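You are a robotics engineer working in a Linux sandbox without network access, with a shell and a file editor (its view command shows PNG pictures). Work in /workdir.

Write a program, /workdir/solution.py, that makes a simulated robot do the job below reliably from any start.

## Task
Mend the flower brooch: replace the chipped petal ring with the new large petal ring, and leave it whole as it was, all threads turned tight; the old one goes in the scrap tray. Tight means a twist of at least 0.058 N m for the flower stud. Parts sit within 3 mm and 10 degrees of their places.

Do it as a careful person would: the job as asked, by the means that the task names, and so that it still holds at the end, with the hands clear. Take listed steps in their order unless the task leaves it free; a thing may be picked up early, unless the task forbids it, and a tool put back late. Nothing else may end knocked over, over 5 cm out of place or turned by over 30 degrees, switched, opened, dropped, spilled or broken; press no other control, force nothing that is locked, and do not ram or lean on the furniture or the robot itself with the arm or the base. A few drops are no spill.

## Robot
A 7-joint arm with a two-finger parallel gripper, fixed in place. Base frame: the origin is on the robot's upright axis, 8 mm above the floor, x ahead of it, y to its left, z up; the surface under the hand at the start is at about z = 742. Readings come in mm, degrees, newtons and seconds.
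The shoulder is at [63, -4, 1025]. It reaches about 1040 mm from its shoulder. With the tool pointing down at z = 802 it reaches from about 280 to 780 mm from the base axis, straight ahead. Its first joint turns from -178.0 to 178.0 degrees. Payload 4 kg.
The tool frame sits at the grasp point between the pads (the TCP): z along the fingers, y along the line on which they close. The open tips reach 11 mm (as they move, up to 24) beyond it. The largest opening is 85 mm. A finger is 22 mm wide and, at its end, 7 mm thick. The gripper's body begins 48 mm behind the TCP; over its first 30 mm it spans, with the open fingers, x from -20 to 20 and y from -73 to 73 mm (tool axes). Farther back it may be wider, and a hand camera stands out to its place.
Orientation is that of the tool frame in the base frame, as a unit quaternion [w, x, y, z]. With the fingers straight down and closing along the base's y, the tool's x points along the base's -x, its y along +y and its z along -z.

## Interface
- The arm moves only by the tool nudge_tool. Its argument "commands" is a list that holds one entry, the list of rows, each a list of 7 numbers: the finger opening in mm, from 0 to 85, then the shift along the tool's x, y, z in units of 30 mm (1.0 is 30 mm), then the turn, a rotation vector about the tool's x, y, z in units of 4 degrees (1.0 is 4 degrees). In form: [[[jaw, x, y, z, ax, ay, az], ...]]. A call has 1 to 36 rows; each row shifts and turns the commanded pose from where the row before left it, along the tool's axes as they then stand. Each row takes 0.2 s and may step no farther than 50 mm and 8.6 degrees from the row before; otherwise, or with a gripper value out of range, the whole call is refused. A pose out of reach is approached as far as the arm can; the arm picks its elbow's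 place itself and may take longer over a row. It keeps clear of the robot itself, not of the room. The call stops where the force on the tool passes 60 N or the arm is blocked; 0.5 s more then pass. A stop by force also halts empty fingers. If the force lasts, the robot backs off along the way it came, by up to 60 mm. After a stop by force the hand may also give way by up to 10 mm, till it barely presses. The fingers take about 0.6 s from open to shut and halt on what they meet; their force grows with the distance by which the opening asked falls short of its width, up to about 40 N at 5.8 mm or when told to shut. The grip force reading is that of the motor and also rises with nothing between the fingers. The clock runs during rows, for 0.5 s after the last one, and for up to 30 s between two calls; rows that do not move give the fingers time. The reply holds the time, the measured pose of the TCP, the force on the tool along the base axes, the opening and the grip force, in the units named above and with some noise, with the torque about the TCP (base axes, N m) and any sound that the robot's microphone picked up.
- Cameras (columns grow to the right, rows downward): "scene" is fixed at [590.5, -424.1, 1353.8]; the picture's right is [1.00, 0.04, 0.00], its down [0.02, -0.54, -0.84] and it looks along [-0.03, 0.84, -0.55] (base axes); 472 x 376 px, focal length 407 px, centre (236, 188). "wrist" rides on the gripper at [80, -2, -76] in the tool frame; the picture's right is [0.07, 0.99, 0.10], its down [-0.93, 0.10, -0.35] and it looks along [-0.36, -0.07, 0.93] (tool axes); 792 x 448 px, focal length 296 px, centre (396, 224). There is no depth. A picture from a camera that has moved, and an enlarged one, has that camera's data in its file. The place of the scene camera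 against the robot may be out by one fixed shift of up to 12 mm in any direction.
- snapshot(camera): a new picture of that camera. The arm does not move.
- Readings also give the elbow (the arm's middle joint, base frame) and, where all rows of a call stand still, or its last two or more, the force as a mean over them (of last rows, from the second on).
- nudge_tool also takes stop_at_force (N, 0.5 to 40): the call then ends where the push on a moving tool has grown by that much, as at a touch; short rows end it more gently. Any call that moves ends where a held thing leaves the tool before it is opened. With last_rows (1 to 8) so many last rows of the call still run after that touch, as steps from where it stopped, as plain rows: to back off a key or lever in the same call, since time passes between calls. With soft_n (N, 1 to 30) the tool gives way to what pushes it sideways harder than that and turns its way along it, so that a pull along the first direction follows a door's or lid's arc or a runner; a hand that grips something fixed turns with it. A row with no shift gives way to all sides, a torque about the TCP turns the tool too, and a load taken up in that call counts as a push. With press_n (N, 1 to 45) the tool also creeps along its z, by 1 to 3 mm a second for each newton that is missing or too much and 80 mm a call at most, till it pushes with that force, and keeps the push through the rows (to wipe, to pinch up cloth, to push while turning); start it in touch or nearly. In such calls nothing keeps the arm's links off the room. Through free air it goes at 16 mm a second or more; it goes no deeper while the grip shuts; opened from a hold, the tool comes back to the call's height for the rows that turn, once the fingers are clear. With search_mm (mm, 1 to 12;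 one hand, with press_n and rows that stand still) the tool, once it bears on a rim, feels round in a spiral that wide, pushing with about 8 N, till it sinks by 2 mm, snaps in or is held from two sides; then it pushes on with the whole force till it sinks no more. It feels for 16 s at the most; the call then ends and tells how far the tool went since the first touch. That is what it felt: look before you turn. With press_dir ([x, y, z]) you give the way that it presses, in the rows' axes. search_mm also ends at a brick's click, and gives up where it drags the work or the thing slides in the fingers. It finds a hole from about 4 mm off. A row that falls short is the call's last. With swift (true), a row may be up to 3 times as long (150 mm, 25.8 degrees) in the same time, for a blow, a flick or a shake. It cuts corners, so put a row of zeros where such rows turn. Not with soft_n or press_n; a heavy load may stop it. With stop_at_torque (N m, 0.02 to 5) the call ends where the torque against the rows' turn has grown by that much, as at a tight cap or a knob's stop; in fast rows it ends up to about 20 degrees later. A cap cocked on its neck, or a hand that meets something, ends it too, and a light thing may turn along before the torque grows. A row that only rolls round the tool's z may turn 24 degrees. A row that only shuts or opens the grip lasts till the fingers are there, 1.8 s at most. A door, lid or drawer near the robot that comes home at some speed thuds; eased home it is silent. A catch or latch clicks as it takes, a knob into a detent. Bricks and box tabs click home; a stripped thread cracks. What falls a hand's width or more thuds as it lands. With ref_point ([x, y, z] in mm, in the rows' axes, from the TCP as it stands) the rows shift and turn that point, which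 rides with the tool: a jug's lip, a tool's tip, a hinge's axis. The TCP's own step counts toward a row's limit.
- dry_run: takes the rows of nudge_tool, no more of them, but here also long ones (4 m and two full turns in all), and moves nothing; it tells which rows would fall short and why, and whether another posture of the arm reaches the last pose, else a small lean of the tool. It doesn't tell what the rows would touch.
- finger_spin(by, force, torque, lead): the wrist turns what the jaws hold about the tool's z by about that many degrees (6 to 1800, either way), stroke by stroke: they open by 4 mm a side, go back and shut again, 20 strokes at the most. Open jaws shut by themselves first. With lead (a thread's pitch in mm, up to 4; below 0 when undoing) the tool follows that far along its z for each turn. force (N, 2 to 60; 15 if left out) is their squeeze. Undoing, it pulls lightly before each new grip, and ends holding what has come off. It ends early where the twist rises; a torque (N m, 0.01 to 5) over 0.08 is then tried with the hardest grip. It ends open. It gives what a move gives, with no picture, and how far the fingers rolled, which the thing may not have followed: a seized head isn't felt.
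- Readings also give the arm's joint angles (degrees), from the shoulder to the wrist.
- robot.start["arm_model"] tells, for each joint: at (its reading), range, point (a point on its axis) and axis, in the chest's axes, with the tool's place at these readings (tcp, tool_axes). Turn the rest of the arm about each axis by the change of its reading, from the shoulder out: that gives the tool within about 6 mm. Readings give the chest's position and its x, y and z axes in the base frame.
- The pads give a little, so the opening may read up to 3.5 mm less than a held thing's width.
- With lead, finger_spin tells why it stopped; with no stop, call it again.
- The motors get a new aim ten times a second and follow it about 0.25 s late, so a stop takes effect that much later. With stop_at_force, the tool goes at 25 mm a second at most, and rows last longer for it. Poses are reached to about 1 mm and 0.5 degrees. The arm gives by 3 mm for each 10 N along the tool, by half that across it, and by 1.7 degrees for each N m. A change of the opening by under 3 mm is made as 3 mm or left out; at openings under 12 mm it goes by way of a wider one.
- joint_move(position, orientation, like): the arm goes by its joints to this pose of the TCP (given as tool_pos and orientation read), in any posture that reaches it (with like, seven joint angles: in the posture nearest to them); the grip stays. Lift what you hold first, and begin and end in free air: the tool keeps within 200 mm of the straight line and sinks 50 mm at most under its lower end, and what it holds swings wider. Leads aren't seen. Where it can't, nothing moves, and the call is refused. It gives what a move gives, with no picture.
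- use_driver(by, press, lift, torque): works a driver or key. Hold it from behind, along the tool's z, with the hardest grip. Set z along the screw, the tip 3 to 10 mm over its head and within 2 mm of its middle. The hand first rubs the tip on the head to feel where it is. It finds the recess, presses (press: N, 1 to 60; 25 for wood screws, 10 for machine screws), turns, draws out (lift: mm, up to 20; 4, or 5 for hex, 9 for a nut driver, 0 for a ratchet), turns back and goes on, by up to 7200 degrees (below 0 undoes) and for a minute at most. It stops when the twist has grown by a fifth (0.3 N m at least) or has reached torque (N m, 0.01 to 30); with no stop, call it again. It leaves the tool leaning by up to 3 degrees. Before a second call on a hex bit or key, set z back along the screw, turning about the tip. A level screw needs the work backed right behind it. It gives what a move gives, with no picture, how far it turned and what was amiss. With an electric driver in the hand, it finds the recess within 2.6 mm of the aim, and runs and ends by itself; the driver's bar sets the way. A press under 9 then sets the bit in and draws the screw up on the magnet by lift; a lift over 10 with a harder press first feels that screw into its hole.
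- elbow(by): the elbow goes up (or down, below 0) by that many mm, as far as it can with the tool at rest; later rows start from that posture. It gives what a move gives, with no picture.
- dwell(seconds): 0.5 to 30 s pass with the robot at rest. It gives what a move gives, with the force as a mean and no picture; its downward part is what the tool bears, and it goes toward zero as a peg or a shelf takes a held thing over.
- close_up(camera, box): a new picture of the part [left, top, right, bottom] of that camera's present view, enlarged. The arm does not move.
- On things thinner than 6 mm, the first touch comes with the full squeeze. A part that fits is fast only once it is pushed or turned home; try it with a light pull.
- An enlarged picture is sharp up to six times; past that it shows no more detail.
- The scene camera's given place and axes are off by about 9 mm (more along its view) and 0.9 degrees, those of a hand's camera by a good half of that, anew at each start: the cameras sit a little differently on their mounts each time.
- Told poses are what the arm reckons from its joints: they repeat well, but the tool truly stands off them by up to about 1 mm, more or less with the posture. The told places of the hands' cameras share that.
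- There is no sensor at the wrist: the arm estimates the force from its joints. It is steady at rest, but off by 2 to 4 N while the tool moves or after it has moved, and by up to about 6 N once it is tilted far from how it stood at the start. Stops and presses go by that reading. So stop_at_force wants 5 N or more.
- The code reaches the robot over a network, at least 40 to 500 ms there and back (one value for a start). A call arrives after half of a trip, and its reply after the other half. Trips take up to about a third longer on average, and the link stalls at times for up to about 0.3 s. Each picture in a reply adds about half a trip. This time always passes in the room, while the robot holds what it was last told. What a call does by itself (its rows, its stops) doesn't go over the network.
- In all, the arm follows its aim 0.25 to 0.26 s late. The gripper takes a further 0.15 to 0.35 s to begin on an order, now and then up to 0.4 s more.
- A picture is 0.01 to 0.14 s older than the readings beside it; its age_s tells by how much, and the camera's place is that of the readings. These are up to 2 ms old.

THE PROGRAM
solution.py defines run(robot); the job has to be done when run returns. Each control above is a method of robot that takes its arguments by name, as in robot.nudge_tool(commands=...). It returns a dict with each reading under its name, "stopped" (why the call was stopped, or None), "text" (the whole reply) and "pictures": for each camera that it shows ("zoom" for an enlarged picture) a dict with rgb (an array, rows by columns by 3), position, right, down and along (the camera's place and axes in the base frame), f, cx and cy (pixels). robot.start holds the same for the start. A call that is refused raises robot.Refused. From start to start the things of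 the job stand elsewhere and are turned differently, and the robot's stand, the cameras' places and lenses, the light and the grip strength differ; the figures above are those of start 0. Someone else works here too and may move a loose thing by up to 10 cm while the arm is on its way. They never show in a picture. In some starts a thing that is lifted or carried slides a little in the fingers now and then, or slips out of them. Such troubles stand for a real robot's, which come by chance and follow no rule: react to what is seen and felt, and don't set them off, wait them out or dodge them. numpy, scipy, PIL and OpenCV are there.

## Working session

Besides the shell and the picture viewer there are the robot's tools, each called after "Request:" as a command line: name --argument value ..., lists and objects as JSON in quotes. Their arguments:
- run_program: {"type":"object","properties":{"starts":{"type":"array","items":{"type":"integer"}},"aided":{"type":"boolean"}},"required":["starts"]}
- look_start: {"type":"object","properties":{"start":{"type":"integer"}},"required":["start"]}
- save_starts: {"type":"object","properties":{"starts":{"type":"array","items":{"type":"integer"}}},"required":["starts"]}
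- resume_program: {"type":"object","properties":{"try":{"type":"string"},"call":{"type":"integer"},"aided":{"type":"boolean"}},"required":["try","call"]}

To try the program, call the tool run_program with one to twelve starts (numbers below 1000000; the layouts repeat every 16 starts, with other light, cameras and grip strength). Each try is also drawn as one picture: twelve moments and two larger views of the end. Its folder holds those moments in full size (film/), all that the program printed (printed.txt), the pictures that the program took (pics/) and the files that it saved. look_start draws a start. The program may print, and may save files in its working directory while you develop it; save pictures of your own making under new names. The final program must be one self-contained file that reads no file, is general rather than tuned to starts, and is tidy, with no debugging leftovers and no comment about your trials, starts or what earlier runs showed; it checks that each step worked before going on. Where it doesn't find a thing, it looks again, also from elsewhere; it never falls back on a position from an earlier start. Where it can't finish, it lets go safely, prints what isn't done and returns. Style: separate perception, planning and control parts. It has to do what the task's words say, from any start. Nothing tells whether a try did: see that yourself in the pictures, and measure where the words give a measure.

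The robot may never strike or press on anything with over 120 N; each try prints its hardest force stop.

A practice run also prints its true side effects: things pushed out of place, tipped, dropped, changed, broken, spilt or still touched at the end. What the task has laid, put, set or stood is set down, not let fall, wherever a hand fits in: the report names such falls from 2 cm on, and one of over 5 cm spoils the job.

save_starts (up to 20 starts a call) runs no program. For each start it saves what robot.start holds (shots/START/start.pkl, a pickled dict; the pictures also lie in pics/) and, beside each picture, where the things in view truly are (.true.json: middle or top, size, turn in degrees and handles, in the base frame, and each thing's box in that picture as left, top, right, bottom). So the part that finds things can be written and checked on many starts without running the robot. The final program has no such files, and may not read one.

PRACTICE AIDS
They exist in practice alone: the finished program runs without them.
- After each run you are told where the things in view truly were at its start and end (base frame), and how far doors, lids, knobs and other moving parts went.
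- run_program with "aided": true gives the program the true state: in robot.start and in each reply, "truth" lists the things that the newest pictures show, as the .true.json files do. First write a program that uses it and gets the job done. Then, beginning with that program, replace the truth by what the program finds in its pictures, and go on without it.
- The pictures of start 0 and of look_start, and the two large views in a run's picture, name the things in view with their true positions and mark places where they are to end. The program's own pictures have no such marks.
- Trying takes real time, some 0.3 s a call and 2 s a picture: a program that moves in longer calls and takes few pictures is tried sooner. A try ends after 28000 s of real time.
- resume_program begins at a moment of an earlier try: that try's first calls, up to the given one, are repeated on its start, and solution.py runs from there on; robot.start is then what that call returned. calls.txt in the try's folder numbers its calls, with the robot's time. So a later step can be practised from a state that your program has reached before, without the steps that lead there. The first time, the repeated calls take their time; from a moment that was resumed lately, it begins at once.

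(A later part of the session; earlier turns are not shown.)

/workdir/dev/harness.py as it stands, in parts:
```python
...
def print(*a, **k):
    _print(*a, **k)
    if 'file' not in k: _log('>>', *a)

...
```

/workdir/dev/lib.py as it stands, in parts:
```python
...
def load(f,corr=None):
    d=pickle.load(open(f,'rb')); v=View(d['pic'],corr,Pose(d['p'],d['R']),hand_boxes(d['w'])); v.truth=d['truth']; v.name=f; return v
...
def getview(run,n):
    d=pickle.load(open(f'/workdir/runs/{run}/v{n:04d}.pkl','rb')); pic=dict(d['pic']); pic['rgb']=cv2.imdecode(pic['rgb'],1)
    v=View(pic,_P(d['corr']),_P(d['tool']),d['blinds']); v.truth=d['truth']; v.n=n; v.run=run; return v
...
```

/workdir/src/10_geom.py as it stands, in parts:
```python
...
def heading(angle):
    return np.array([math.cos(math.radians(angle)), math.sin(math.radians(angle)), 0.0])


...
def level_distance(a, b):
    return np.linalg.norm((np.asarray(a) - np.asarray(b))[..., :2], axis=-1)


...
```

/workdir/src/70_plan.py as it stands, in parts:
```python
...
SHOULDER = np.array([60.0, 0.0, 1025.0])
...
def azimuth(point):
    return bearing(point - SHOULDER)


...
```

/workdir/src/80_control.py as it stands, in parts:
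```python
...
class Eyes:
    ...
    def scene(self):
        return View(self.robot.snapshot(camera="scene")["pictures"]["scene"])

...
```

```bash
cd /workdir && cat src/80_control.py src/90_job.py
```

```text
# --------------------------------------------------------------------------- control

class Arm:
    """Moves the hand. `aim` is the pose that the robot's commanded pose stands for."""

    def __init__(self, robot):
        self.robot = robot
        self._read(robot.dwell(seconds=0.5))
        self.aim, self.jaw = self.pose, min(85.0, self.opening)

    def _read(self, reply):
        w, x, y, z = reply["orientation"]
        self.pose = Pose(np.array(reply["tool_pos"], float), Rotation.from_quat([x, y, z, w]).as_matrix())
        self.opening, self.last_joint = reply["grip_width"], reply["joint angles"][-1]
        return reply["stopped"]

    def _follow(self, poses, **options):
        """Sends one call's rows; tells why it was stopped, and whether it got there."""
        rows = []
        for before, pose in zip([self.aim, *poses], poses):
            step = before.inverse() @ pose
            rows.append([float(v) for v in (self.jaw, *step.p / 30, *turn_vector(step.R) / 4)])
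        stopped = self._read(self.robot.nudge_tool(commands=[rows], **options))
        arrived = not stopped and self.pose.near(poses[-1], 5, 2.5)
        self.aim = poses[-1] if arrived else self.pose
        return stopped, arrived

    def unfold(self, goal):
        """Goes to a pose high over the desk, into a posture with the elbow up."""
        x, y, z, w = Rotation.from_matrix(goal.R).as_quat().tolist()
        posture = [azimuth(goal.p), 40, 0, 70, 0, 70, swing_of(goal)]
        self._read(self.robot.joint_move(position=goal.p.tolist(), orientation=[w, x, y, z], like=posture))
        self.aim = self.pose

    def move(self, goal, step=30.0):
        """Goes through free air."""
        for _ in range(8):
            poses = [*waypoints(self.aim, goal, step, self.last_joint), goal]
            stopped, arrived = self._follow(poses[:36])
            if stopped:
                raise Setback(f"the arm was stopped: {stopped}")
            if arrived and len(poses) <= 36:
                return
            step *= 1.0 if arrived else 0.7
        raise Setback("the arm does not reach there")

    def settle(self, goal):
        """Goes to a pose and takes out what error remains."""
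        self.move(goal, 5.0)
        for _ in range(3):
            if self.pose.near(goal, 0.9, 0.6):
                return
            self.aim = goal.nudged(0.6 * np.concatenate(goal.gap_to(self.pose)))
            self._follow([goal])

    def feel(self, goal, step=1.0):
        """Goes slowly toward a pose; tells whether it touched something on the way."""
        while True:
            poses = waypoints(self.aim, goal, step, self.last_joint)
            stopped, arrived = self._follow(poses[:36], stop_at_force=5)
            if not arrived or len(poses) <= 36:
                return bool(stopped)

    def rise(self, z):
        if self.aim.p[2] < z - 2:
            raised = Pose(at_height(self.aim.p, z), self.aim.R)
            self.move(within_reach(raised, raised.p), 20.0)

    def travel(self, goal, z):
        """Goes to a pose, making its way sideways at height z or higher."""
        if level_distance(self.aim.p, goal.p) > 15 or not self.aim.near(goal, math.inf, 15):
            self.rise(z)
            if goal.p[2] < z - 2:
                over = Pose(at_height(goal.p, z), goal.R)
                self.move(within_reach(over, over.p))
        self.move(goal)

    def set_jaw(self, opening):
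        self.jaw = float(np.clip(opening, 0, 85))
        self._follow([self.aim] * 2)

    def spin(self, **options):
        """Turns what is between the fingers; tells why it stopped."""
        stopped = self._read(self.robot.finger_spin(**options))
        self.aim, self.jaw = self.pose, self.opening
        return stopped or ""


class Eyes:
    """Takes pictures. `load` holds a box in the tool frame round what the hand carries."""

    def __init__(self, robot, arm):
        self.robot, self.arm, self.correction = robot, arm, upright([0, 0, 0])
        self.lens = self.wide()

    def _view(self, picture, load):
        return View(picture, self.correction, self.arm.pose, [*hand_boxes(self.arm.opening), *load])

    def scene(self):
        return View(self.robot.snapshot(camera="scene")["pictures"]["scene"])

    def wide(self, load=()):
        return self._view(self.robot.snapshot(camera="wrist")["pictures"]["wrist"], load)

    def zoom(self, point, radius, load=()):
        """An enlarged picture of what lies within `radius` of a point."""
        camera = self.arm.pose @ self.lens.tool.inverse() @ self.lens.told @ self.correction
        pixels = self.lens.project(point + wreath(radius, 0, 8) @ camera.R.T, camera)
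        size = np.array(self.lens.rgb.shape[1::-1])
        low = np.clip(pixels.min(0), 0, size - 60)
        box = [int(v) for v in (*low, *np.clip(pixels.max(0), low + 60, size))]
        return self._view(self.robot.close_up(camera="wrist", box=box)["pictures"]["zoom"], load)


# --------------------------------------------------------------------------- the job

THREAD_PITCH = 0.7
TIGHT_TORQUE = 0.1


class Mender:
    """Does the job step by step, looking before and after each."""

    def __init__(self, robot):
        self.arm = Arm(robot)
        self.eyes = Eyes(robot, self.arm)
        self.bench = None
        self.part = self.held = None    # what the hand holds, and its pose in the tool frame
        self.overviews = []
        self.tight = False

    # ---- looking

    def go(self, hand):
        self.arm.travel(hand, self.bench.desk + TRAVEL_HEIGHT)

    def load(self):
        if not self.part:
            return []
        half = np.array([self.part.radius, self.part.radius, self.part.height / 2]) + 1
        return [(self.held.p - half, self.held.p + half)]

    def vise_candidates(self):
        """Blue discs within reach: in the scene picture, then from a sweep of the hand."""
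        ahead = np.array([620, 0, ROUGH_DESK])
        for direction in (None, 30, 0, 60, -30, -60):
            if direction is not None:
                self.arm.unfold(viewpoint(turn(direction * UP) @ ahead, ROUGH_DESK + 270, 0, 0))
            discs = blue_discs(self.eyes.scene() if direction is None else self.eyes.wide(), ROUGH_DESK)
            yield from sorted((p for p in discs if level_distance(p, SHOULDER) < 740), key=np.linalg.norm)

    def study_brooch(self, place):
        """Looks at the brooch from all sides, which also tells how the wrist camera sits."""
        self.arm.unfold(viewpoint(place, ROUGH_DESK + 260, 0, 20))
        discs = [p for p in blue_discs(self.eyes.wide(), ROUGH_DESK) if level_distance(p, place) < 150]
        if not discs:
            raise Setback("this is not the vise")
        middle, views, blossoms = discs[0] + SMALL_RING.seat * UP, [], []
        for stance in CALIBRATION_VIEWS:
            self.arm.move(calibration_hand(middle, *stance))
            views.append(self.eyes.zoom(middle, 42))
            blossoms.append(find_blossom(views[-1], middle))
            if not blossoms[-1]:
                raise Setback("no brooch is to be seen here")
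            numbers, middle = calibrate_roughly(views, blossoms)
            self.eyes.correction = camera_correction(numbers)
        self.eyes.correction, self.bench = calibrate(views, blossoms)

    def find_brooch(self):
        self.arm.set_jaw(85)
        for place in self.vise_candidates():
            try:
                return self.study_brooch(place)
            except Setback as setback:
                print(f"Looking again: {setback}.")
                self.eyes.correction = upright([0, 0, 0])
                self.arm.rise(ROUGH_DESK + 260)
        raise Setback("the brooch was not found")

    def seek(self, name, find, first=()):
        """What find(view) gives from the first viewpoints or, failing that, from lookouts over the desk."""
        for hand in (*first, *lookouts(self.bench.vise.p, self.bench.desk)):
            self.go(hand)
            found = find(self.eyes.wide(self.load()))
            if found:
                return found
        raise Setback(f"the {name} was not found")

    def look_at_vise(self):
        """Finds the vise from above, and moves what is on its post along with it."""
        bench = self.bench
        for _ in range(3):
            self.go(viewpoint(bench.vise.p, bench.desk + TRAVEL_HEIGHT))
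            view = self.eyes.zoom(bench.vise.p + 30 * UP, 66, self.load())
            close = find_vise(view, bench, 25)
            bench.move_vise(close or self.seek("vise", lambda wide: find_vise(wide, bench, 200)))
            if close:
                return view
        raise Setback("the vise cannot be made out")

    def look_at_tray(self):
        """Finds the tray, till two looks agree."""
        bench = self.bench
        for _ in range(4):
            known = bench.tray
            first = [viewpoint(known.p, bench.desk + TRAVEL_HEIGHT + 20, past=40)] if known else []
            bench.move_tray(self.seek("scrap tray", lambda view: find_box(view, bench, TRAY_SIZE, view.tool.p, 380), first))
            if known and level_distance(known.p, bench.tray.p) < 15:
                return
        raise Setback("the scrap tray cannot be made out")

    def glance(self, part, guess, earlier=()):
        view = self.eyes.zoom(guess.p, part.radius + 14)
        return measure_part([*earlier, view], self.bench, part, guess)

    def examine(self, part, near, above=None):
        """Looks for a part near a place, from above and then from where it would be taken."""
        bench = self.bench
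        if not above:
            self.go(viewpoint(near, bench.desk + TRAVEL_HEIGHT))
            above = self.eyes.zoom(near, part.radius + 30)
        for rough in spot_part(above, bench, part, near, 30)[:2]:
            if part is NEW_RING and level_distance(rough.p, bench.vise.p) > 30:
                bench.holder = find_box(self.eyes.wide(), bench, HOLDER_SIZE, rough.p, 110)
            rough = rough.rolled(PETAL * round((bench.places[part].yaw - rough.yaw) / PETAL))
            self.arm.jaw = open_width(bench, part) + 10
            self.go(plan_grasp(bench, part, upright(rough.p, rough.yaw)).shifted(30 * UP))
            place = self.glance(part, rough, [above])
            if place:
                return place
        return None

    def locate(self, part):
        """Finds a part and measures how it lies."""
        bench = self.bench
        above = self.look_at_vise() if bench.on_post(part) else None
        near = bench.places[part].p

        def among_all(view):
            found = (self.examine(part, rough.p) for rough in spot_part(view, bench, part, near, 350)[:3])
            return next(filter(None, found), None)

        bench.places[part] = self.examine(part, near, above) or self.seek(part.name, among_all)
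        return bench.places[part]

    def survey(self):
        """Makes sure of the tray and the new ring before anything is taken apart."""
        bench, rings = self.bench, []

        def find_both(view):
            self.overviews.append(view)
            bench.tray = bench.tray or find_box(view, bench, TRAY_SIZE, view.tool.p, 380)
            rings.extend(rings or spot_part(view, bench, NEW_RING, view.tool.p, 380))
            return bench.tray and rings and len(self.overviews) > 1

        self.seek("scrap tray or the new petal ring", find_both)
        bench.places[NEW_RING] = rings[0]

    # ---- handling

    def check_hold(self):
        """Measures how the part sits in the fingers now."""
        if self.arm.opening < self.arm.jaw + 0.8:
            raise Setback(f"the {self.part.name} is not in the fingers")
        place = self.glance(self.part, self.arm.pose @ self.held)
        if not place:
            raise Setback(f"the {self.part.name} cannot be made out in the fingers")
        self.held = self.arm.pose.inverse() @ place

    def reach_round(self, part, swing=HOME_SWING):
        """Brings the open fingers round a part; gives its pose there."""
        place = self.bench.places[part]
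        hand = plan_grasp(self.bench, part, place, swing)
        self.arm.jaw = open_width(self.bench, part)
        self.go(hand.shifted(24 * UP))
        self.arm.settle(hand.shifted(14 * UP))
        if self.arm.feel(hand, 2.0) and self.arm.pose.p[2] > hand.p[2] + 1.5:
            raise Setback(f"something is in the way at the {part.name}")
        return place

    def pick(self, part):
        place = self.reach_round(part)
        self.arm.set_jaw(part.width * self.bench.size - 4)
        self.lift(part, place)

    def lift(self, part, place):
        self.part, self.held = part, self.arm.pose.inverse() @ place
        del self.bench.places[part]
        self.arm.move(self.arm.aim.shifted(32 * UP), 3.0)
        self.check_hold()

    def lower(self, hand):
        """Lowers the held part till it bears on something; tells how far over its place that was."""
        for _ in range(3):
            touched = self.arm.feel(hand.shifted(-5 * UP))
            short = self.arm.pose.p[2] - hand.p[2]
            if not touched or short < 2:
                break
        return short

    def release(self):
        """Opens the fingers, draws back and sees how the part lies."""
        part, place = self.part, self.arm.pose @ self.held
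        self.arm.set_jaw(open_width(self.bench, part))
        self.bench.places[part], self.part = place, None
        self.arm.move(self.arm.aim.shifted(28 * UP), 8.0)
        self.bench.places[part] = self.glance(part, place) or self.locate(part)

    def set_down(self, spot):
        place = upright(spot + self.part.height * self.bench.size / 2 * UP)
        hand = plan_placing(self.bench, self.part, self.held, place)
        place = hand @ self.held
        self.go(hand.shifted(30 * UP))
        self.check_hold()
        hand = place @ self.held.inverse()
        if self.arm.feel(hand.shifted(5 * UP), 4.0) and self.arm.pose.p[2] > hand.p[2] + 7 or abs(self.lower(hand)) > 4:
            self.overviews.clear()
            raise Setback(f"the {self.part.name} finds no rest there")
        self.release()

    def put_aside(self):
        def spot_in(*views):
            self.overviews += views
            return self.overviews and parking_spot(self.bench, self.part, *free_desk(self.overviews, self.bench.vise))

        self.set_down((spot_in() or self.seek("bare desk", spot_in)).p)

    def scrap(self):
        self.look_at_tray()
        self.set_down(self.bench.tray.p + TRAY_FLOOR * UP)

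    def mount(self):
        """Threads the held part on the post."""
        part, bench = self.part, self.bench
        clear = (POST_TOP - part.seat + part.height / 2) * bench.size
        swing = 90 if part is STUD else HOME_SWING

        def seated():
            rolls = range(0, 360, 10) if part is STUD else PETALS
            if part is SMALL_RING and abs(swing_of(bench.seat(part) @ self.held.inverse())) < MAX_SWING:
                rolls = [0]
            return plan_placing(bench, part, self.held, bench.seat(part), rolls, swing)

        self.look_at_vise()
        self.go(seated().shifted((clear + 18) * UP))
        self.check_hold()
        self.arm.settle(seated().shifted((clear + 3) * UP))
        short = self.lower(seated().shifted((clear - 2) * UP) if part is STUD else seated())
        if short > (3 if part is STUD else clear - 6):
            raise Setback(f"the {part.name} did not go on the post")
        if part is STUD:
            self.check_hold()
            self.screw()
        else:
            self.release()

    def spin(self, **options):
        """Turns the stud between the fingers; gives the reason for the stop."""
        place, start = self.bench.places[STUD], self.arm.pose
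        self.part = None
        stopped = self.arm.spin(**options)
        place = self.bench.places[STUD] = place.shifted((self.arm.pose.p[2] - start.p[2]) * UP)
        if self.arm.opening < STUD.width * self.bench.size + 2:
            self.arm.jaw = 0.0
            self.lift(STUD, place)
        else:
            self.arm.move(self.arm.aim.shifted(28 * UP), 8.0)
        return stopped

    def unscrew(self):
        self.reach_round(STUD, -90)
        self.tight = False
        self.spin(by=-1800, lead=-THREAD_PITCH, force=25)

    def screw(self):
        turns = 200 if self.part else 1800
        if self.part:
            self.bench.places[STUD] = self.arm.pose @ self.held
        else:
            self.reach_round(STUD, 90)
        if "twist" in self.spin(by=turns, lead=THREAD_PITCH, force=15, torque=TIGHT_TORQUE):
            self.tight = self.locate(STUD).p[2] - self.bench.seat(STUD).p[2] < 1.5

    # ---- the order of the work

    def step(self):
        """Does the next thing that the bench calls for; tells whether all is done."""
        bench = self.bench
        todo = next_action(bench, self.tight)
        if not todo:
            return True
        part, action = todo
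        if self.part and self.part is not part:
            self.put_aside()
        elif self.part:
            {"put aside": self.put_aside, "scrap": self.scrap, "mount": self.mount}[action]()
        else:
            self.locate(part)
            if next_action(bench, self.tight) != todo:
                return False
            if action == "tighten":
                self.screw()
            elif part is STUD and bench.on_post(STUD):
                self.unscrew()
            else:
                self.pick(part)
        return False

    def recover(self):
        """After a setback: notes where a part was lost, and gets the hand clear."""
        if self.part and self.arm.opening < self.arm.jaw + 0.8:
            place = self.arm.pose @ self.held
            self.bench.places[self.part], self.part = upright(at_height(place.p, self.bench.desk + 5), place.yaw), None
        self.arm.rise(self.bench.desk + TRAVEL_HEIGHT)

    def mend(self):
        self.find_brooch()
        self.survey()
        setbacks = 0
        for _ in range(60):
            try:
                if self.step():
                    break
            except Setback as setback:
                setbacks += 1
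                print(f"Trying again: {setback}.")
                if setbacks > 3:
                    raise
                self.recover()
        self.arm.rise(self.bench.desk + 250)


def run(robot):
    mender = Mender(robot)
    try:
        mender.mend()
        print("The brooch is mended.")
    except (Setback, robot.Refused) as reason:
        print(f"Not done: {reason}.")
```

```bash
cd /workdir && cat dev/harness.py dev/lib.py dev/ed.py dev/tr.py dev/vw.py dev/state.py dev/x3.py; ls runs; cat runs/010_start0/log.txt | head -80
```

```text
# ======== development harness (not part of the final program)
import pickle as _pk, time as _time, traceback as _tb
np.set_printoptions(precision=1, suppress=True, linewidth=220)
_S = dict(truth={}, call=0, t=0, views=[], m=None, last=None, real={})
_NAMES = {"new petal ring": "large petal ring"}

def _log(*a):
    with open('log.txt', 'a') as o: _print(f"[{_S['call']} {_S['t']:.0f}s]", *a, file=o)

_print = print
def print(*a, **k):
    _print(*a, **k)
    if 'file' not in k: _log('>>', *a)

class _Robot:
    def __init__(self, robot):
        self._r, self.Refused, self.start = robot, robot.Refused, robot.start
        for x in robot.start.get('truth') or []: _S['truth'][x['name']] = x
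    def __getattr__(self, name):
        f = getattr(self._r, name)
        def call(**kw):
            t0 = _time.time(); r = f(**kw); _S['real'][name] = round(_S['real'].get(name, 0) + _time.time() - t0, 1); _S['call'] += 1; _S['t'] = r.get('time', _S['t'])
            for x in r.get('truth') or []: _S['truth'][x['name']] = x
            if 'tool_pos' in r: _S['last'] = r
            extra = [l for l in r['text'].split('\n') if 'sound' in l.lower() or 'short' in l.lower()]
            with open('trace.txt', 'a') as o:
                print(_S['call'], name, {k: (v if k != 'commands' else (len(v[0]), v[0][0][0])) for k, v in kw.items()}, [r.get(k) for k in ('time', 'tool_pos', 'ft_force', 'torque', 'grip_width', 'gripper_force', 'joint angles', 'stopped')], extra, file=o)
            if name == 'finger_spin':
                _log('spin', kw, r.get('fingers rolled'), r.get('strokes'), r['stopped'], r['grip_width'], extra)
            elif extra or (r.get('stopped') and 'stop_at_force' not in kw):
                _log('   !', name, r.get('stopped'), extra)
            return r
        return call

def _true(name, pose, period=45):
    t = _S['truth'].get(_NAMES.get(name, name))
    if not t or 'centre' not in t: return ''
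    if pose is None: return f"TRUE {t['centre']} yaw {t['yaw']} tilt {t['tilt']}"
    return f"ERR {pose.p - t['centre']} yaw {wrap(pose.yaw - t['yaw'], period):.1f} (true yaw {t['yaw']} tilt {t['tilt']})"

def _fmt(p): return 'None' if p is None else f"{p.p} yaw {p.yaw:.1f} tilt {p.tilt:.1f}"

def _wrap(name, after):
    f = globals()[name]
    def g(*a, **k):
        t0 = _time.time(); r = f(*a, **k)
        try: after(r, *a, **k)
        except Exception: _tb.print_exc()
        return r
    globals()[name] = g

def _plain(p): return None if p is None else (p.p, p.R)
def _case(kind, views, bench, **k):
    d = dict(kind=kind, views=[v.n for v in views], size=bench.size, vise=_plain(bench.vise), tray=_plain(bench.tray), holder=_plain(bench.holder), places={p.name: _plain(q) for p, q in bench.places.items()}, truth=dict(_S['truth']), **k)
    with open('cases.pkl', 'ab') as o: _pk.dump(d, o)

def _a_measure(r, views, bench, part, guess, *a, **k):
    _case('measure', views, bench, part=part.name, guess=_plain(guess), result=_plain(r))
    m = _S['m']; held = ''
    if r and m.part is part:
        h = m.arm.pose.inverse() @ r; held = f"HELD {h.p} tilt {180 - h.tilt:.1f} w {m.arm.opening}"
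    _log('  meas', part.name.split()[0], [v.n for v in views], _fmt(r), r and [round(agreement(v, bench.model(part), r), 2) for v in views], held, _true(part.name, r))
def _a_spot(r, view, bench, part, near, radius, *a, **k):
    _case('spot', [view], bench, part=part.name, near=near, radius=radius)
    if radius > 60 or len(r) != 1: _log('  spot', part.name.split()[0], view.n, radius, [p.p for p in r], _true(part.name, None))
def _a_vise(r, view, bench, radius):
    _case('vise', [view], bench, radius=radius, result=_plain(r))
    if not r or not r.near(bench.vise, 0.6, 0.5): _log('  vise', view.n, r and np.r_[r.p - bench.vise.p, r.yaw - bench.vise.yaw], _true('brooch vise', r, 360))
def _a_box(r, view, bench, sides, near, radius):
    _case('box', [view], bench, sides=sides, near=near, radius=radius, result=_plain(r))
    name = 'scrap tray' if sides == TRAY_SIZE else 'petal holder'
    if r or sides == TRAY_SIZE: _log('  box', name, view.n, _fmt(r), _true(name, r, 90))
_wrap('measure_part', _a_measure); _wrap('spot_part', _a_spot); _wrap('find_vise', _a_vise); _wrap('find_box', _a_box)
_wrap('calibrate', lambda r, *a: _log('cal', r[0].p, 'size %.3f' % r[1].size, _fmt(r[1].vise), _true('brooch vise', r[1].vise.shifted(43.5 * r[1].size * UP), 360)))
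_wrap('free_desk', lambda r, views, vise: _case('free', views, _S['m'].bench))

def _method(name, show=False):
    f = getattr(Mender, name, None)
    if f is None: return
    def g(self, *a, **k):
        _S['m'] = self
        if not show: _log(name.upper(), *[getattr(x, 'name', x) for x in a if not isinstance(x, Pose)])
        r = f(self, *a, **k)
        if show: _log(' ', name, '->', np.round(r, 1), 'F', _S['last']['ft_force'])
        return r
    setattr(Mender, name, g)
for _n in ('find_brooch', 'pick', 'set_down', 'mount', 'unscrew', 'screw', 'recover', 'inspect', 'turn_up', 'straighten', 'give_up'): _method(_n)
_method('lower', True)

_view0 = Eyes._view
def _view(self, picture, load):
    v = _view0(self, picture, load); v.n = _S['call']
    d = dict(picture); d['rgb'] = cv2.imencode('.png', v.rgb)[1]
    _pk.dump(dict(pic=d, corr=_plain(self.correction), tool=_plain(v.tool), blinds=v.blinds, truth=dict(_S['truth'])), open('v%04d.pkl' % v.n, 'wb'))
    return v
Eyes._view = _view
View.n = -1

_run = run
def run(robot):
    t0 = _time.time(); c0 = _time.process_time()
    try: _run(_Robot(robot))
    finally: _log('END real %.0f cpu %.0f' % (_time.time() - t0, _time.process_time() - c0), _S['real'])
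import sys,glob,pickle,json,time
from PIL import Image
exec(''.join(open(f).read() for f in sorted(glob.glob('/workdir/src/*.py'))))
np.set_printoptions(precision=2,suppress=True,linewidth=200)
def load(f,corr=None):
    d=pickle.load(open(f,'rb')); v=View(d['pic'],corr,Pose(d['p'],d['R']),hand_boxes(d['w'])); v.truth=d['truth']; v.name=f; return v
def overlay(v,items,size=400,margin=1.4):
    uv=np.vstack([v.project(p.apply(m.contour(v,p)[0])) for m,p in items]); c=(uv.max(0)+uv.min(0))/2; k=size/margin/np.ptp(uv,axis=0).max()
    A=np.array([[k,0,size/2-k*c[0]],[0,k,size/2-k*c[1]]]); im=cv2.warpAffine(v.rgb,A,(size,size),flags=cv2.INTER_CUBIC)
    for u in uv: cv2.circle(im,tuple(np.round((A@[*u,1])*16).astype(int)),20,(0,255,255),-1,cv2.LINE_AA,4)
    return im
def sheet(ims,nc,name='/workdir/pics/m.png'):
    ims=list(ims)
    while len(ims)%nc: ims.append(ims[0]*0)
    cv2.imwrite(name,np.vstack([np.hstack(ims[i:i+nc]) for i in range(0,len(ims),nc)])[...,::-1])
PN={p.name:p for p in PARTS}
def _P(x): return None if x is None else Pose(*x)
def getview(run,n):
    d=pickle.load(open(f'/workdir/runs/{run}/v{n:04d}.pkl','rb')); pic=dict(d['pic']); pic['rgb']=cv2.imdecode(pic['rgb'],1)
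    v=View(pic,_P(d['corr']),_P(d['tool']),d['blinds']); v.truth=d['truth']; v.n=n; v.run=run; return v
def cases(run,kind=None):
    with open(f'/workdir/runs/{run}/cases.pkl','rb') as f:
        while True:
            try: d=pickle.load(f)
            except EOFError: return
            if kind and d['kind']!=kind: continue
            d['bench']=Bench(d['size'],_P(d['vise']),_P(d['tray']),_P(d['holder']),{PN[k]:_P(v) for k,v in d['places'].items()})
            for k in('guess','result'):
                if k in d: d[k]=_P(d[k])
            if 'part' in d: d['part']=PN[d['part']]
            d['run']=run
            yield d
def runs(pat): return sorted(p.split('/')[-2] for p in glob.glob(f'/workdir/runs/{pat}/cases.pkl'))

def sub(p,*pairs):
    p='/workdir/'+p; s=open(p).read()
    for a,b in pairs:
        assert s.count(a)==1,(p,a,s.count(a))
        s=s.replace(a,b)
    open(p,'w').write(s)
def between(p,a,b,new):
    p='/workdir/'+p; s=open(p).read(); i=s.index(a); j=s.index(b,i+1) if b else len(s); open(p,'w').write(s[:i]+new+s[j:])
import sys,re,ast
d,a,b=sys.argv[1],int(sys.argv[2]),int(sys.argv[3]); every=int(sys.argv[4]) if len(sys.argv)>4 else 1
k=0
for l in open(f'/workdir/runs/{d}/trace.txt'):
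    m=re.match(r'(\d+) (\w+) (\{.*?\}) (\[.*\]) (\[.*\])$',l.strip())
    if not m: continue
    n=int(m[1])
    if not a<=n<=b or m[2] in('close_up','snapshot'): continue
    k+=1
    if k%every: continue
    try: r=ast.literal_eval(m[4])
    except Exception: print(l[:200]); continue
    kw=ast.literal_eval(m[3])
    print(n,m[2][:5],kw.get('commands',''),'F' if 'stop_at_force' in kw else '',r[1],r[2],r[4],[round(x) for x in r[6]],(r[7] or '')[:60])
exec(open('/workdir/dev/lib.py').read())
r=sys.argv[1]; nc=int(sys.argv[2]); sc=float(sys.argv[3]); ns=[int(x) for x in sys.argv[4:]] or [int(f[-8:-4]) for f in sorted(glob.glob(f'/workdir/runs/{r}/v*.pkl'))]
ims=[]
for n in ns:
    im=cv2.resize(getview(r,n).rgb,None,fx=sc,fy=sc,interpolation=cv2.INTER_AREA); cv2.putText(im,str(n),(2,14),0,.5,(0,255,255)); ims.append(im)
sheet(ims,nc)
# prints python source that rebuilds the Mender's knowledge at a call of a run
exec(open('/workdir/dev/lib.py').read())
r,n=sys.argv[1],int(sys.argv[2])
c=[c for c in cases(r) if max(c['views'])<=n and c['kind']!='free'][-1]; v=getview(r,c['views'][-1]); corr=v.told.inverse()@v.camera; b=c['bench']
f=lambda p:'None' if p is None else 'camera_correction(np.array(%s))'%np.r_[p.p,turn_vector(p.R)].round(3).tolist()
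print(f'''
def _restore(robot):
    m=Mender(_Robot(robot)); _S['m']=m
    m.eyes.correction={f(corr)}
    m.bench=Bench({b.size},{f(b.vise)},{f(b.tray)},{f(b.holder)})
    m.bench.places={{{", ".join(f"PARTS[{PARTS.index(k)}]: {f(p)}" for k,p in b.places.items())}}}
    return m
''')

def run(robot):
    m=Mender(_Robot(robot)); m.find_brooch(); a=m.arm
    def tr(tag):
        m.eyes.wide(); T=_S['truth']; _log('TR',tag,[(T[k]['yaw']) for k in ('flower stud','small petal ring','chipped petal ring','brooch vise')],T['brooch vise']['centre'])
    m.bench.places[STUD]=m.bench.seat(STUD)
    tr('start')
    m.reach_round(STUD,0); a.spin(by=-120,lead=-0.7,force=25); tr('loose')
    for t in (0.03,0.045,0.06,0.08,0.1,0.1,0.12,0.15,0.2,0.3):
        a.move(a.aim.shifted(20*UP)); m.reach_round(STUD,60)
        a.spin(by=600 if t==0.03 else 120,lead=0.7,force=15,torque=t); tr(t)
    a.move(a.aim.shifted(80*UP))
002_start0
003_start0
004_start0
005_start0
006_start0
007_start0
007_start1
007_start10
007_start11
007_start2
007_start3
007_start4
007_start5
007_start6
007_start7
007_start8
007_start9
008_start1
008_start4
009_start4
010_start0
010_start1
010_start2
010_start3
010_start5
010_start6
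010_start7
010_start8
011_start5
012_start4
012_start7
012_start9
[2 1s] FIND_BROOCH
[22 41s] cal [-1.2 -1.1 -0.1] size 0.980 [583.4 285.5 742.4] yaw -34.3 tilt 0.0 ERR [ 0.4 -0.5  0. ] yaw -0.3 (true yaw -34.0 tilt 0)
[25 51s]   box scrap tray 25 None TRUE [389.0, 403.0, 753.0] yaw -59.0 tilt 0
[25 51s]   spot new 25 380 [array([729.7, 162.3, 759. ])] TRUE [731.0, 163.0, 758.0] yaw -21.0 tilt 0
[27 62s]   box scrap tray 27 [389.8 403.8 742.4] yaw 121.0 tilt 0.0 ERR [  0.8   0.8 -10.6] yaw 0.0 (true yaw -59.0 tilt 0)
[29 65s]   spot flower 29 30 [] TRUE [583.0, 286.0, 830.0] yaw -179.0 tilt 0
[31 73s]   spot flower 31 350 [array([581.4, 285.1, 835.2]), array([607.2, 285.7, 762. ])] TRUE [583.0, 286.0, 830.0] yaw -179.0 tilt 0
[33 84s]   spot flower 33 30 [] TRUE [583.0, 286.0, 830.0] yaw -179.0 tilt 0
[38 88s]   meas flower [35, 38] [583.3 285.8 829.3] yaw -45.0 tilt 0.1 [0.72, 0.74]  ERR [ 0.3 -0.2 -0.7] yaw -1.0 (true yaw -179.0 tilt 0)
[38 88s] UNSCREW
[45 159s] spin {'by': -1800, 'lead': -0.7, 'force': 25} -820.0 5 None 21.6 []
[50 171s]   spot flower 50 30 [] TRUE [583.0, 286.0, 831.0] yaw -79.0 tilt 0
[52 179s]   spot flower 52 350 [array([582.1, 285.7, 835.2]), array([607.4, 285.9, 762. ])] TRUE [583.0, 286.0, 831.0] yaw -79.0 tilt 0
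[54 189s]   spot flower 54 30 [] TRUE [583.0, 286.0, 831.0] yaw -79.0 tilt 0
[59 194s]   meas flower [56, 59] [583.4 285.9 830.6] yaw -45.0 tilt 0.6 [0.75, 0.7]  ERR [ 0.4 -0.1 -0.4] yaw -11.0 (true yaw -79.0 tilt 0)
[59 194s] UNSCREW
[65 265s] spin {'by': -1800, 'lead': -0.7, 'force': 25} -820.0 5 None 21.6 []
[70 277s]   spot flower 70 30 [] TRUE [583.0, 286.0, 833.0] yaw 12.0 tilt 0
[72 285s]   spot flower 72 350 [array([582.7, 285.4, 835.2]), array([608.4, 286.6, 762. ])] TRUE [583.0, 286.0, 833.0] yaw 12.0 tilt 0
[74 296s]   spot flower 74 30 [] TRUE [583.0, 286.0, 833.0] yaw 12.0 tilt 0
[79 300s]   meas flower [76, 79] [583.3 285.7 832.1] yaw -45.0 tilt 0.3 [0.73, 0.68]  ERR [ 0.3 -0.3 -0.9] yaw -12.0 (true yaw 12.0 tilt 0)
[79 300s] UNSCREW
[85 371s] spin {'by': -1800, 'lead': -0.7, 'force': 25} -820.0 5 it has come off its thread and is still held 13.9 []
[87 374s]   meas flower [87] [584.  285.9 870.7] yaw -45.0 tilt 0.4 [0.67] HELD [-0.5  0.1 19.8] tilt 0.2 w 13.9 ERR [ 1.  -0.1 -0.3] yaw -13.0 (true yaw 103.0 tilt 0)
[87 374s] SET_DOWN [561.3 409.4 742.4]
[91 386s]   meas flower [91] [560.6 409.6 781.2] yaw 20.6 tilt 0.3 [0.67] HELD [-0.4 -0.1 19.7] tilt 0.3 w 13.9 ERR [ 0.6  0.6 -0.8] yaw -12.4 (true yaw 168.0 tilt 0)
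[93 393s]   lower -> -0.7 F [-1.0, -0.2, 0.5]
[96 396s]   meas flower [96] [560.9 409.3 750.5] yaw 20.6 tilt 0.1 [0.84]  ERR [-0.1  0.3  0.5] yaw -12.4 (true yaw 168.0 tilt 0)
[102 403s]   meas small [99, 102] [583.6 286.2 816.7] yaw -34.3 tilt 0.7 [0.89, 0.87]  ERR [-0.4  0.2 -1.3] yaw -0.3 (true yaw -34.0 tilt 0)
[102 403s] PICK small petal ring
[108 413s]   meas small [108] [583.4 286.3 849.2] yaw -34.4 tilt 0.9 [0.82] HELD [-0.4 -0.2 22.1] tilt 0.3 w 33.6 ERR [ 0.4  0.3 -0.8] yaw -0.4 (true yaw -34.0 tilt 0)
[108 413s] SET_DOWN [525.2 477.7 742.4]
[110 417s]    ! nudge_tool stopped in row 8: the held thing left the tool; the commanded pose is now the measured one []
[110 417s] >> Trying again: the arm was stopped: stopped in row 8: the held thing left the tool; the commanded pose is now the measured one.
[110 417s] RECOVER
[115 423s]   meas chipped [112, 115] [583.7 286.1 809.4] yaw -34.3 tilt 0.1 [0.79, 0.7]  ERR [-0.3  0.1 -0.6] yaw -0.3 (true yaw -34.0 tilt 0)
[115 423s] PICK chipped petal ring
[121 447s]   meas chipped [121] [583.8 285.8 841.9] yaw -35.0 tilt 0.6 [0.75] HELD [ 0.3 -0.1 18.8] tilt 0.6 w 49.6 ERR [-0.2 -0.2 -0.1] yaw -0.0 (true yaw -35.0 tilt 0)
[124 451s]   box scrap tray 124 [388.8 403.4 742.4] yaw 121.0 tilt 0.0 ERR [ -0.2   0.4 -10.6] yaw -0.0 (true yaw -59.0 tilt 0)
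[124 451s] SET_DOWN [388.8 403.4 746.4]
[127 458s]   meas chipped [127] [388.6 402.6 781.2] yaw 130.1 tilt 0.7 [0.81] HELD [ 0.4  0.3 18.9] tilt 0.2 w 49.6 ERR [ 0.6 -0.4  0.2] yaw 0.1 (true yaw 130.0 tilt 0)
[129 463s]   lower -> -0.4 F [-1.3, -0.3, 1.4]
[132 466s]   meas chipped [132] [388.6 403.7 751. ] yaw 129.9 tilt 0.1 [0.87]  ERR [-0.4 -0.3 -0. ] yaw -0.1 (true yaw 130.0 tilt 0)
[136 474s]   box petal holder 136 [715.8 180.5 742.4] yaw 68.3 tilt 0.0 ERR [-0.2 -1.5 -7.6] yaw -0.7 (true yaw -21.0 tilt 0)
[139 478s]   meas new [135, 139] [731.1 162.8 758. ] yaw 23.4 tilt 0.1 [0.84, 0.84]  ERR [ 0.1 -0.2  0. ] yaw -0.6 (true yaw -21.0 tilt 0)
[139 478s] PICK new petal ring
[147 490s]   meas new [147] [731.7 162.9 788.9] yaw 23.3 tilt 0.4 [0.79] HELD [-0.1  0.  19.6] tilt 0.3 w 49.6 ERR [-0.3 -0.1 -0.1] yaw -0.7 (true yaw -21.0 tilt 0)
[147 490s] MOUNT
[153 497s]   meas new [153] [583.3 284.7 850.5] yaw 10.5 tilt 0.1 [0.74] HELD [ 0.3 -0.1 19.7] tilt 0.3 w 49.6 ERR [ 0.3 -0.3 -0.5] yaw -0.5 (true yaw -34.0 tilt 0)
[156 507s]   lower -> -0.4 F [-0.7, 0.1, 1.0]
[159 510s]   meas new [159] [583.7 285.8 810. ] yaw 10.7 tilt 0.6 [0.74]  ERR [ 0.7 -0.2 -0. ] yaw -0.3 (true yaw -34.0 tilt 0)
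[162 514s]   spot small 162 30 [] TRUE [451.0, 577.0, 746.0] yaw 122.0 tilt 0
[164 522s]   spot small 164 350 [array([453.6, 576.9, 746. ])] TRUE [451.0, 577.0, 746.0] yaw 122.0 tilt 0
[169 535s]   meas small [166, 169] [451.3 577.  745.4] yaw -13.6 tilt 0.2 [0.95, 0.94]  ERR [ 0.3  0.  -0.6] yaw -0.6 (true yaw 122.0 tilt 0)
[169 535s] PICK small petal ring
[178 550s]   meas small [178] [450.6 577.7 777.6] yaw -13.6 tilt 0.6 [0.83] HELD [-0.2  0.2 22.4] tilt 0.2 w 33.6 ERR [-0.4  0.7 -0.4] yaw -0.6 (true yaw 122.0 tilt 0)
[178 550s] MOUNT
[184 558s]   meas small [184] [582.6 285.3 849.4] yaw -34.3 tilt 0.4 [0.82] HELD [-0.  -0.3 22. ] tilt 0.5 w 33.6 ERR [ 0.6  0.3 -0.6] yaw -0.3 (true yaw 101.0 tilt 1)
[186 565s]   lower -> -0.5 F [-0.9, 0.0, 0.6]
[189 568s]   meas small [189] [583.1 285.5 817.3] yaw -34.4 tilt 0.2 [0.89]  ERR [ 0.1 -0.5 -0.7] yaw -0.4 (true yaw 101.0 tilt 0)
[195 575s]   meas flower [192, 195] [561.1 409.7 749.9] yaw 0.0 tilt 0.7 [0.79, 0.82]  ERR [ 0.1  0.7 -0.1] yaw 12.0 (true yaw 168.0 tilt 0)
[195 575s] PICK flower stud
[201 585s]   meas flower [201] [560.7 410.  781.3] yaw 0.0 tilt 0.2 [0.69] HELD [ 0.2 -0.  19.3] tilt 0.7 w 13.9 ERR [-0.3 -0.  -0.7] yaw 12.0 (true yaw 168.0 tilt 0)
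[201 585s] MOUNT
[207 598s]   meas flower [207] [582.9 285.2 853. ] yaw -164.7 tilt 0.3 [0.66] HELD [ 0.1 -0.  19.2] tilt 0.8 w 13.9 ERR [-0.1 -0.8 -1. ] yaw 12.3 (true yaw 3.0 tilt 0)
[209 604s]   lower -> -0.5 F [-0.9, 0.2, -0.1]
[210 604s]   meas flower [210] [583.3 285.4 833.4] yaw -164.7 tilt 0.2 [0.67] HELD [ 0.   0.2 19.1] tilt 0.4 w 13.9 ERR [ 0.3 -0.6 -0.6] yaw 12.3 (true yaw 3.0 tilt 0)
[210 604s] SCREW
[211 615s] spin {'by': 200, 'lead': 0.7, 'force': 15, 'torque': 0.1} 200.0 2 None 21.6 []
[215 619s]   spot flower 215 30 [] TRUE [583.0, 286.0, 833.0] yaw 163.0 tilt 0
[217 628s]   spot flower 217 350 [array([582.9, 285.5, 835.2]), array([608.7, 286.2, 762. ])] TRUE [583.0, 286.0, 833.0] yaw 163.0 tilt 0
[219 638s]   spot flower 219 30 [] TRUE [583.0, 286.0, 833.0] yaw 163.0 tilt 0
[224 643s]   meas flower [221, 224] [583.4 285.6 833.4] yaw 180.0 tilt 0.1 [0.75, 0.67]  ERR [ 0.4 -0.4  0.4] yaw 17.0 (true yaw 163.0 tilt 0)
[224 643s] SCREW
[230 721s] spin {'by': 1800, 'lead': 0.7, 'force': 15, 'torque': 0.1} 990.0 6 None 22.1 []
[234 726s]   spot flower 234 30 [] TRUE [583.0, 286.0, 832.0] yaw -110.0 tilt 0
[236 735s]   spot flower 236 350 [array([582. , 285.7, 835.2]), array([607.2, 285.8, 762. ])] TRUE [583.0, 286.0, 832.0] yaw -110.0 tilt 0
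[238 745s]   spot flower 238 30 [] TRUE [583.0, 286.0, 832.0] yaw -110.0 tilt 0
[243 750s]   meas flower [240, 243] [583.5 285.7 831.3] yaw -180.0 tilt 0.1 [0.73, 0.74]  ERR [ 0.5 -0.3 -0.7] yaw 20.0 (true yaw -110.0 tilt 0)
[243 750s] SCREW
```

View /workdir/start0/pics/000_wrist.png

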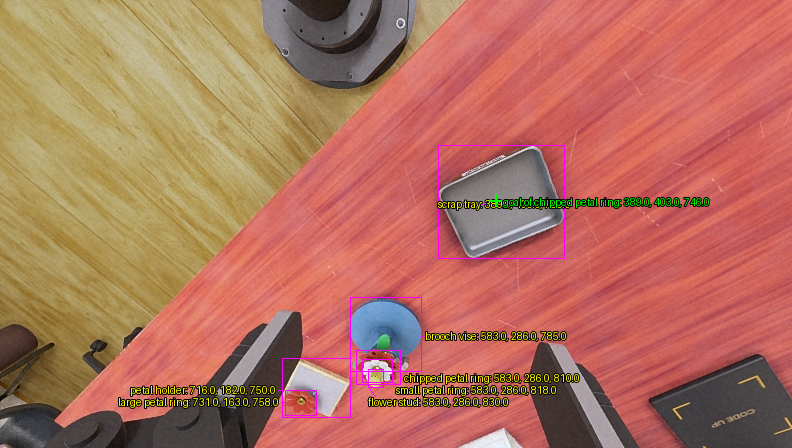

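```bash
cd /workdir && cat runs/010_start0/printed.txt | tail -12; ls runs/010_start0 | grep -v '^v0'; python3 dev/tr.py 010_start0 103 112; python3 - <<'E'
exec(open('/workdir/dev/lib.py').read())
for n in (99,102,108,164): print(n,getview('010_start0',n).rgb.shape)
import json
for s in range(16):
    T={}
    for f in glob.glob(f'shots/{s}/pics/*.true.json'):
        d=json.load(open(f))
        for x in (d if isinstance(d,list) else d.get('things',[])): T[x['name']]=x
    v=np.array(T['brooch vise']['centre']); az=azimuth(v); desk=v[2]-43.5
    out=[]
    for k,x in T.items():
        c=x.get('centre') or x.get('top')
        if c is None or any(w in k for w in('ring','stud','vise','holder','tray')): continue
        d=np.array(c)-v
        if np.hypot(*d[:2])<420: out.append(f"{k}({d@heading(az):.0f},{d@heading(az+90):.0f}) {[round(q) for q in x.get('size',[])]}")
    print(s,f"r{level_distance(v,SHOULDER):.0f}",'; '.join(out))
E
```

```text
Trying again: the arm was stopped: stopped in row 8: the held thing left the tool; the commanded pose is now the measured one.
The brooch is mended.
calls.txt
cases.pkl
film
film.png
log.txt
pics
printed.txt
solution.py
trace.txt
103 nudge (2, 46.50997539244105)  [583.2, 285.9, 863.3] [-0.3, -1.5, 0.4] 46.4 [39, 48, 22, 69, -19, 66, -118] 
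104 nudge (3, 46.50997539244105)  [583.2, 285.7, 852.9] [-0.6, -0.9, 0.2] 46.4 [39, 49, 22, 69, -19, 65, -118] 
105 nudge (7, 46.50997539244105) F [583.2, 285.8, 838.5] [-0.3, -0.3, 1.2] 46.4 [39, 50, 22, 70, -20, 63, -118] 
106 nudge (2, 29.50997539244105)  [583.3, 285.7, 838.9] [-0.5, -0.5, 1.2] 33.6 [39, 50, 22, 70, -20, 63, -118] 
107 nudge (12, 29.50997539244105)  [583.1, 285.6, 871.3] [-0.9, 0.9, -0.5] 33.6 [39, 48, 23, 68, -19, 67, -118] 
109 nudge (2, 29.50997539244105)  [583.5, 285.6, 882.0] [-1.5, 0.1, 0.7] 33.6 [39, 47, 23, 67, -18, 68, -119] 
110 nudge (8, 29.50997539244105)  [525.5, 477.3, 882.8] [-0.7, 0.8, 0.0] 27.6 [50, 58, 16, 43, -14, 80, -108] stopped in row 8: the held thing left the tool; the commande
111 nudge (7, 29.50997539244105)  [580.2, 335.3, 883.0] [-0.3, 0.4, 0.5] 29.2 [41, 50, 19, 60, -15, 72, -110] 
99 (448, 792, 3)
102 (448, 792, 3)
108 (448, 792, 3)
164 (448, 792, 3)
0 r596 brooch scrap(-114,196) [102, 84]
1 r513 brooch scrap(-25,188) [104, 85]
2 r640 brooch scrap(-131,249) [103, 84]
3 r523 brooch scrap(6,204) [108, 88]
4 r628 brooch scrap(-84,172) [105, 86]
5 r581 brooch scrap(81,184) [107, 88]
6 r629 brooch scrap(66,227) [110, 90]
7 r595 brooch scrap(-70,193) [103, 84]
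8 r486 brooch scrap(4,162) [105, 86]
9 r642 brooch scrap(-28,169) [109, 90]
10 r593 brooch scrap(-104,152) [103, 85]
11 r554 brooch scrap(-52,190) [105, 86]
12 r469 brooch scrap(-65,250) [105, 86]
13 r645 brooch scrap(-79,208) [109, 89]
14 r643 brooch scrap(-81,236) [104, 85]
15 r671 brooch scrap(-29,182) [108, 89]
```

```bash
cd /workdir && python3 - <<'E'
import cv2,numpy as np,glob
ims=[cv2.imread(glob.glob(f'shots/{s}/pics/*scene.png')[0]) for s in (0,1,2,5,6,8,9,12,15)]
cv2.imwrite('pics/m.png',np.vstack([np.hstack([i[:300] for i in ims[k:k+3]]) for k in (0,3,6)]))
E
```

```text
(no output)
```

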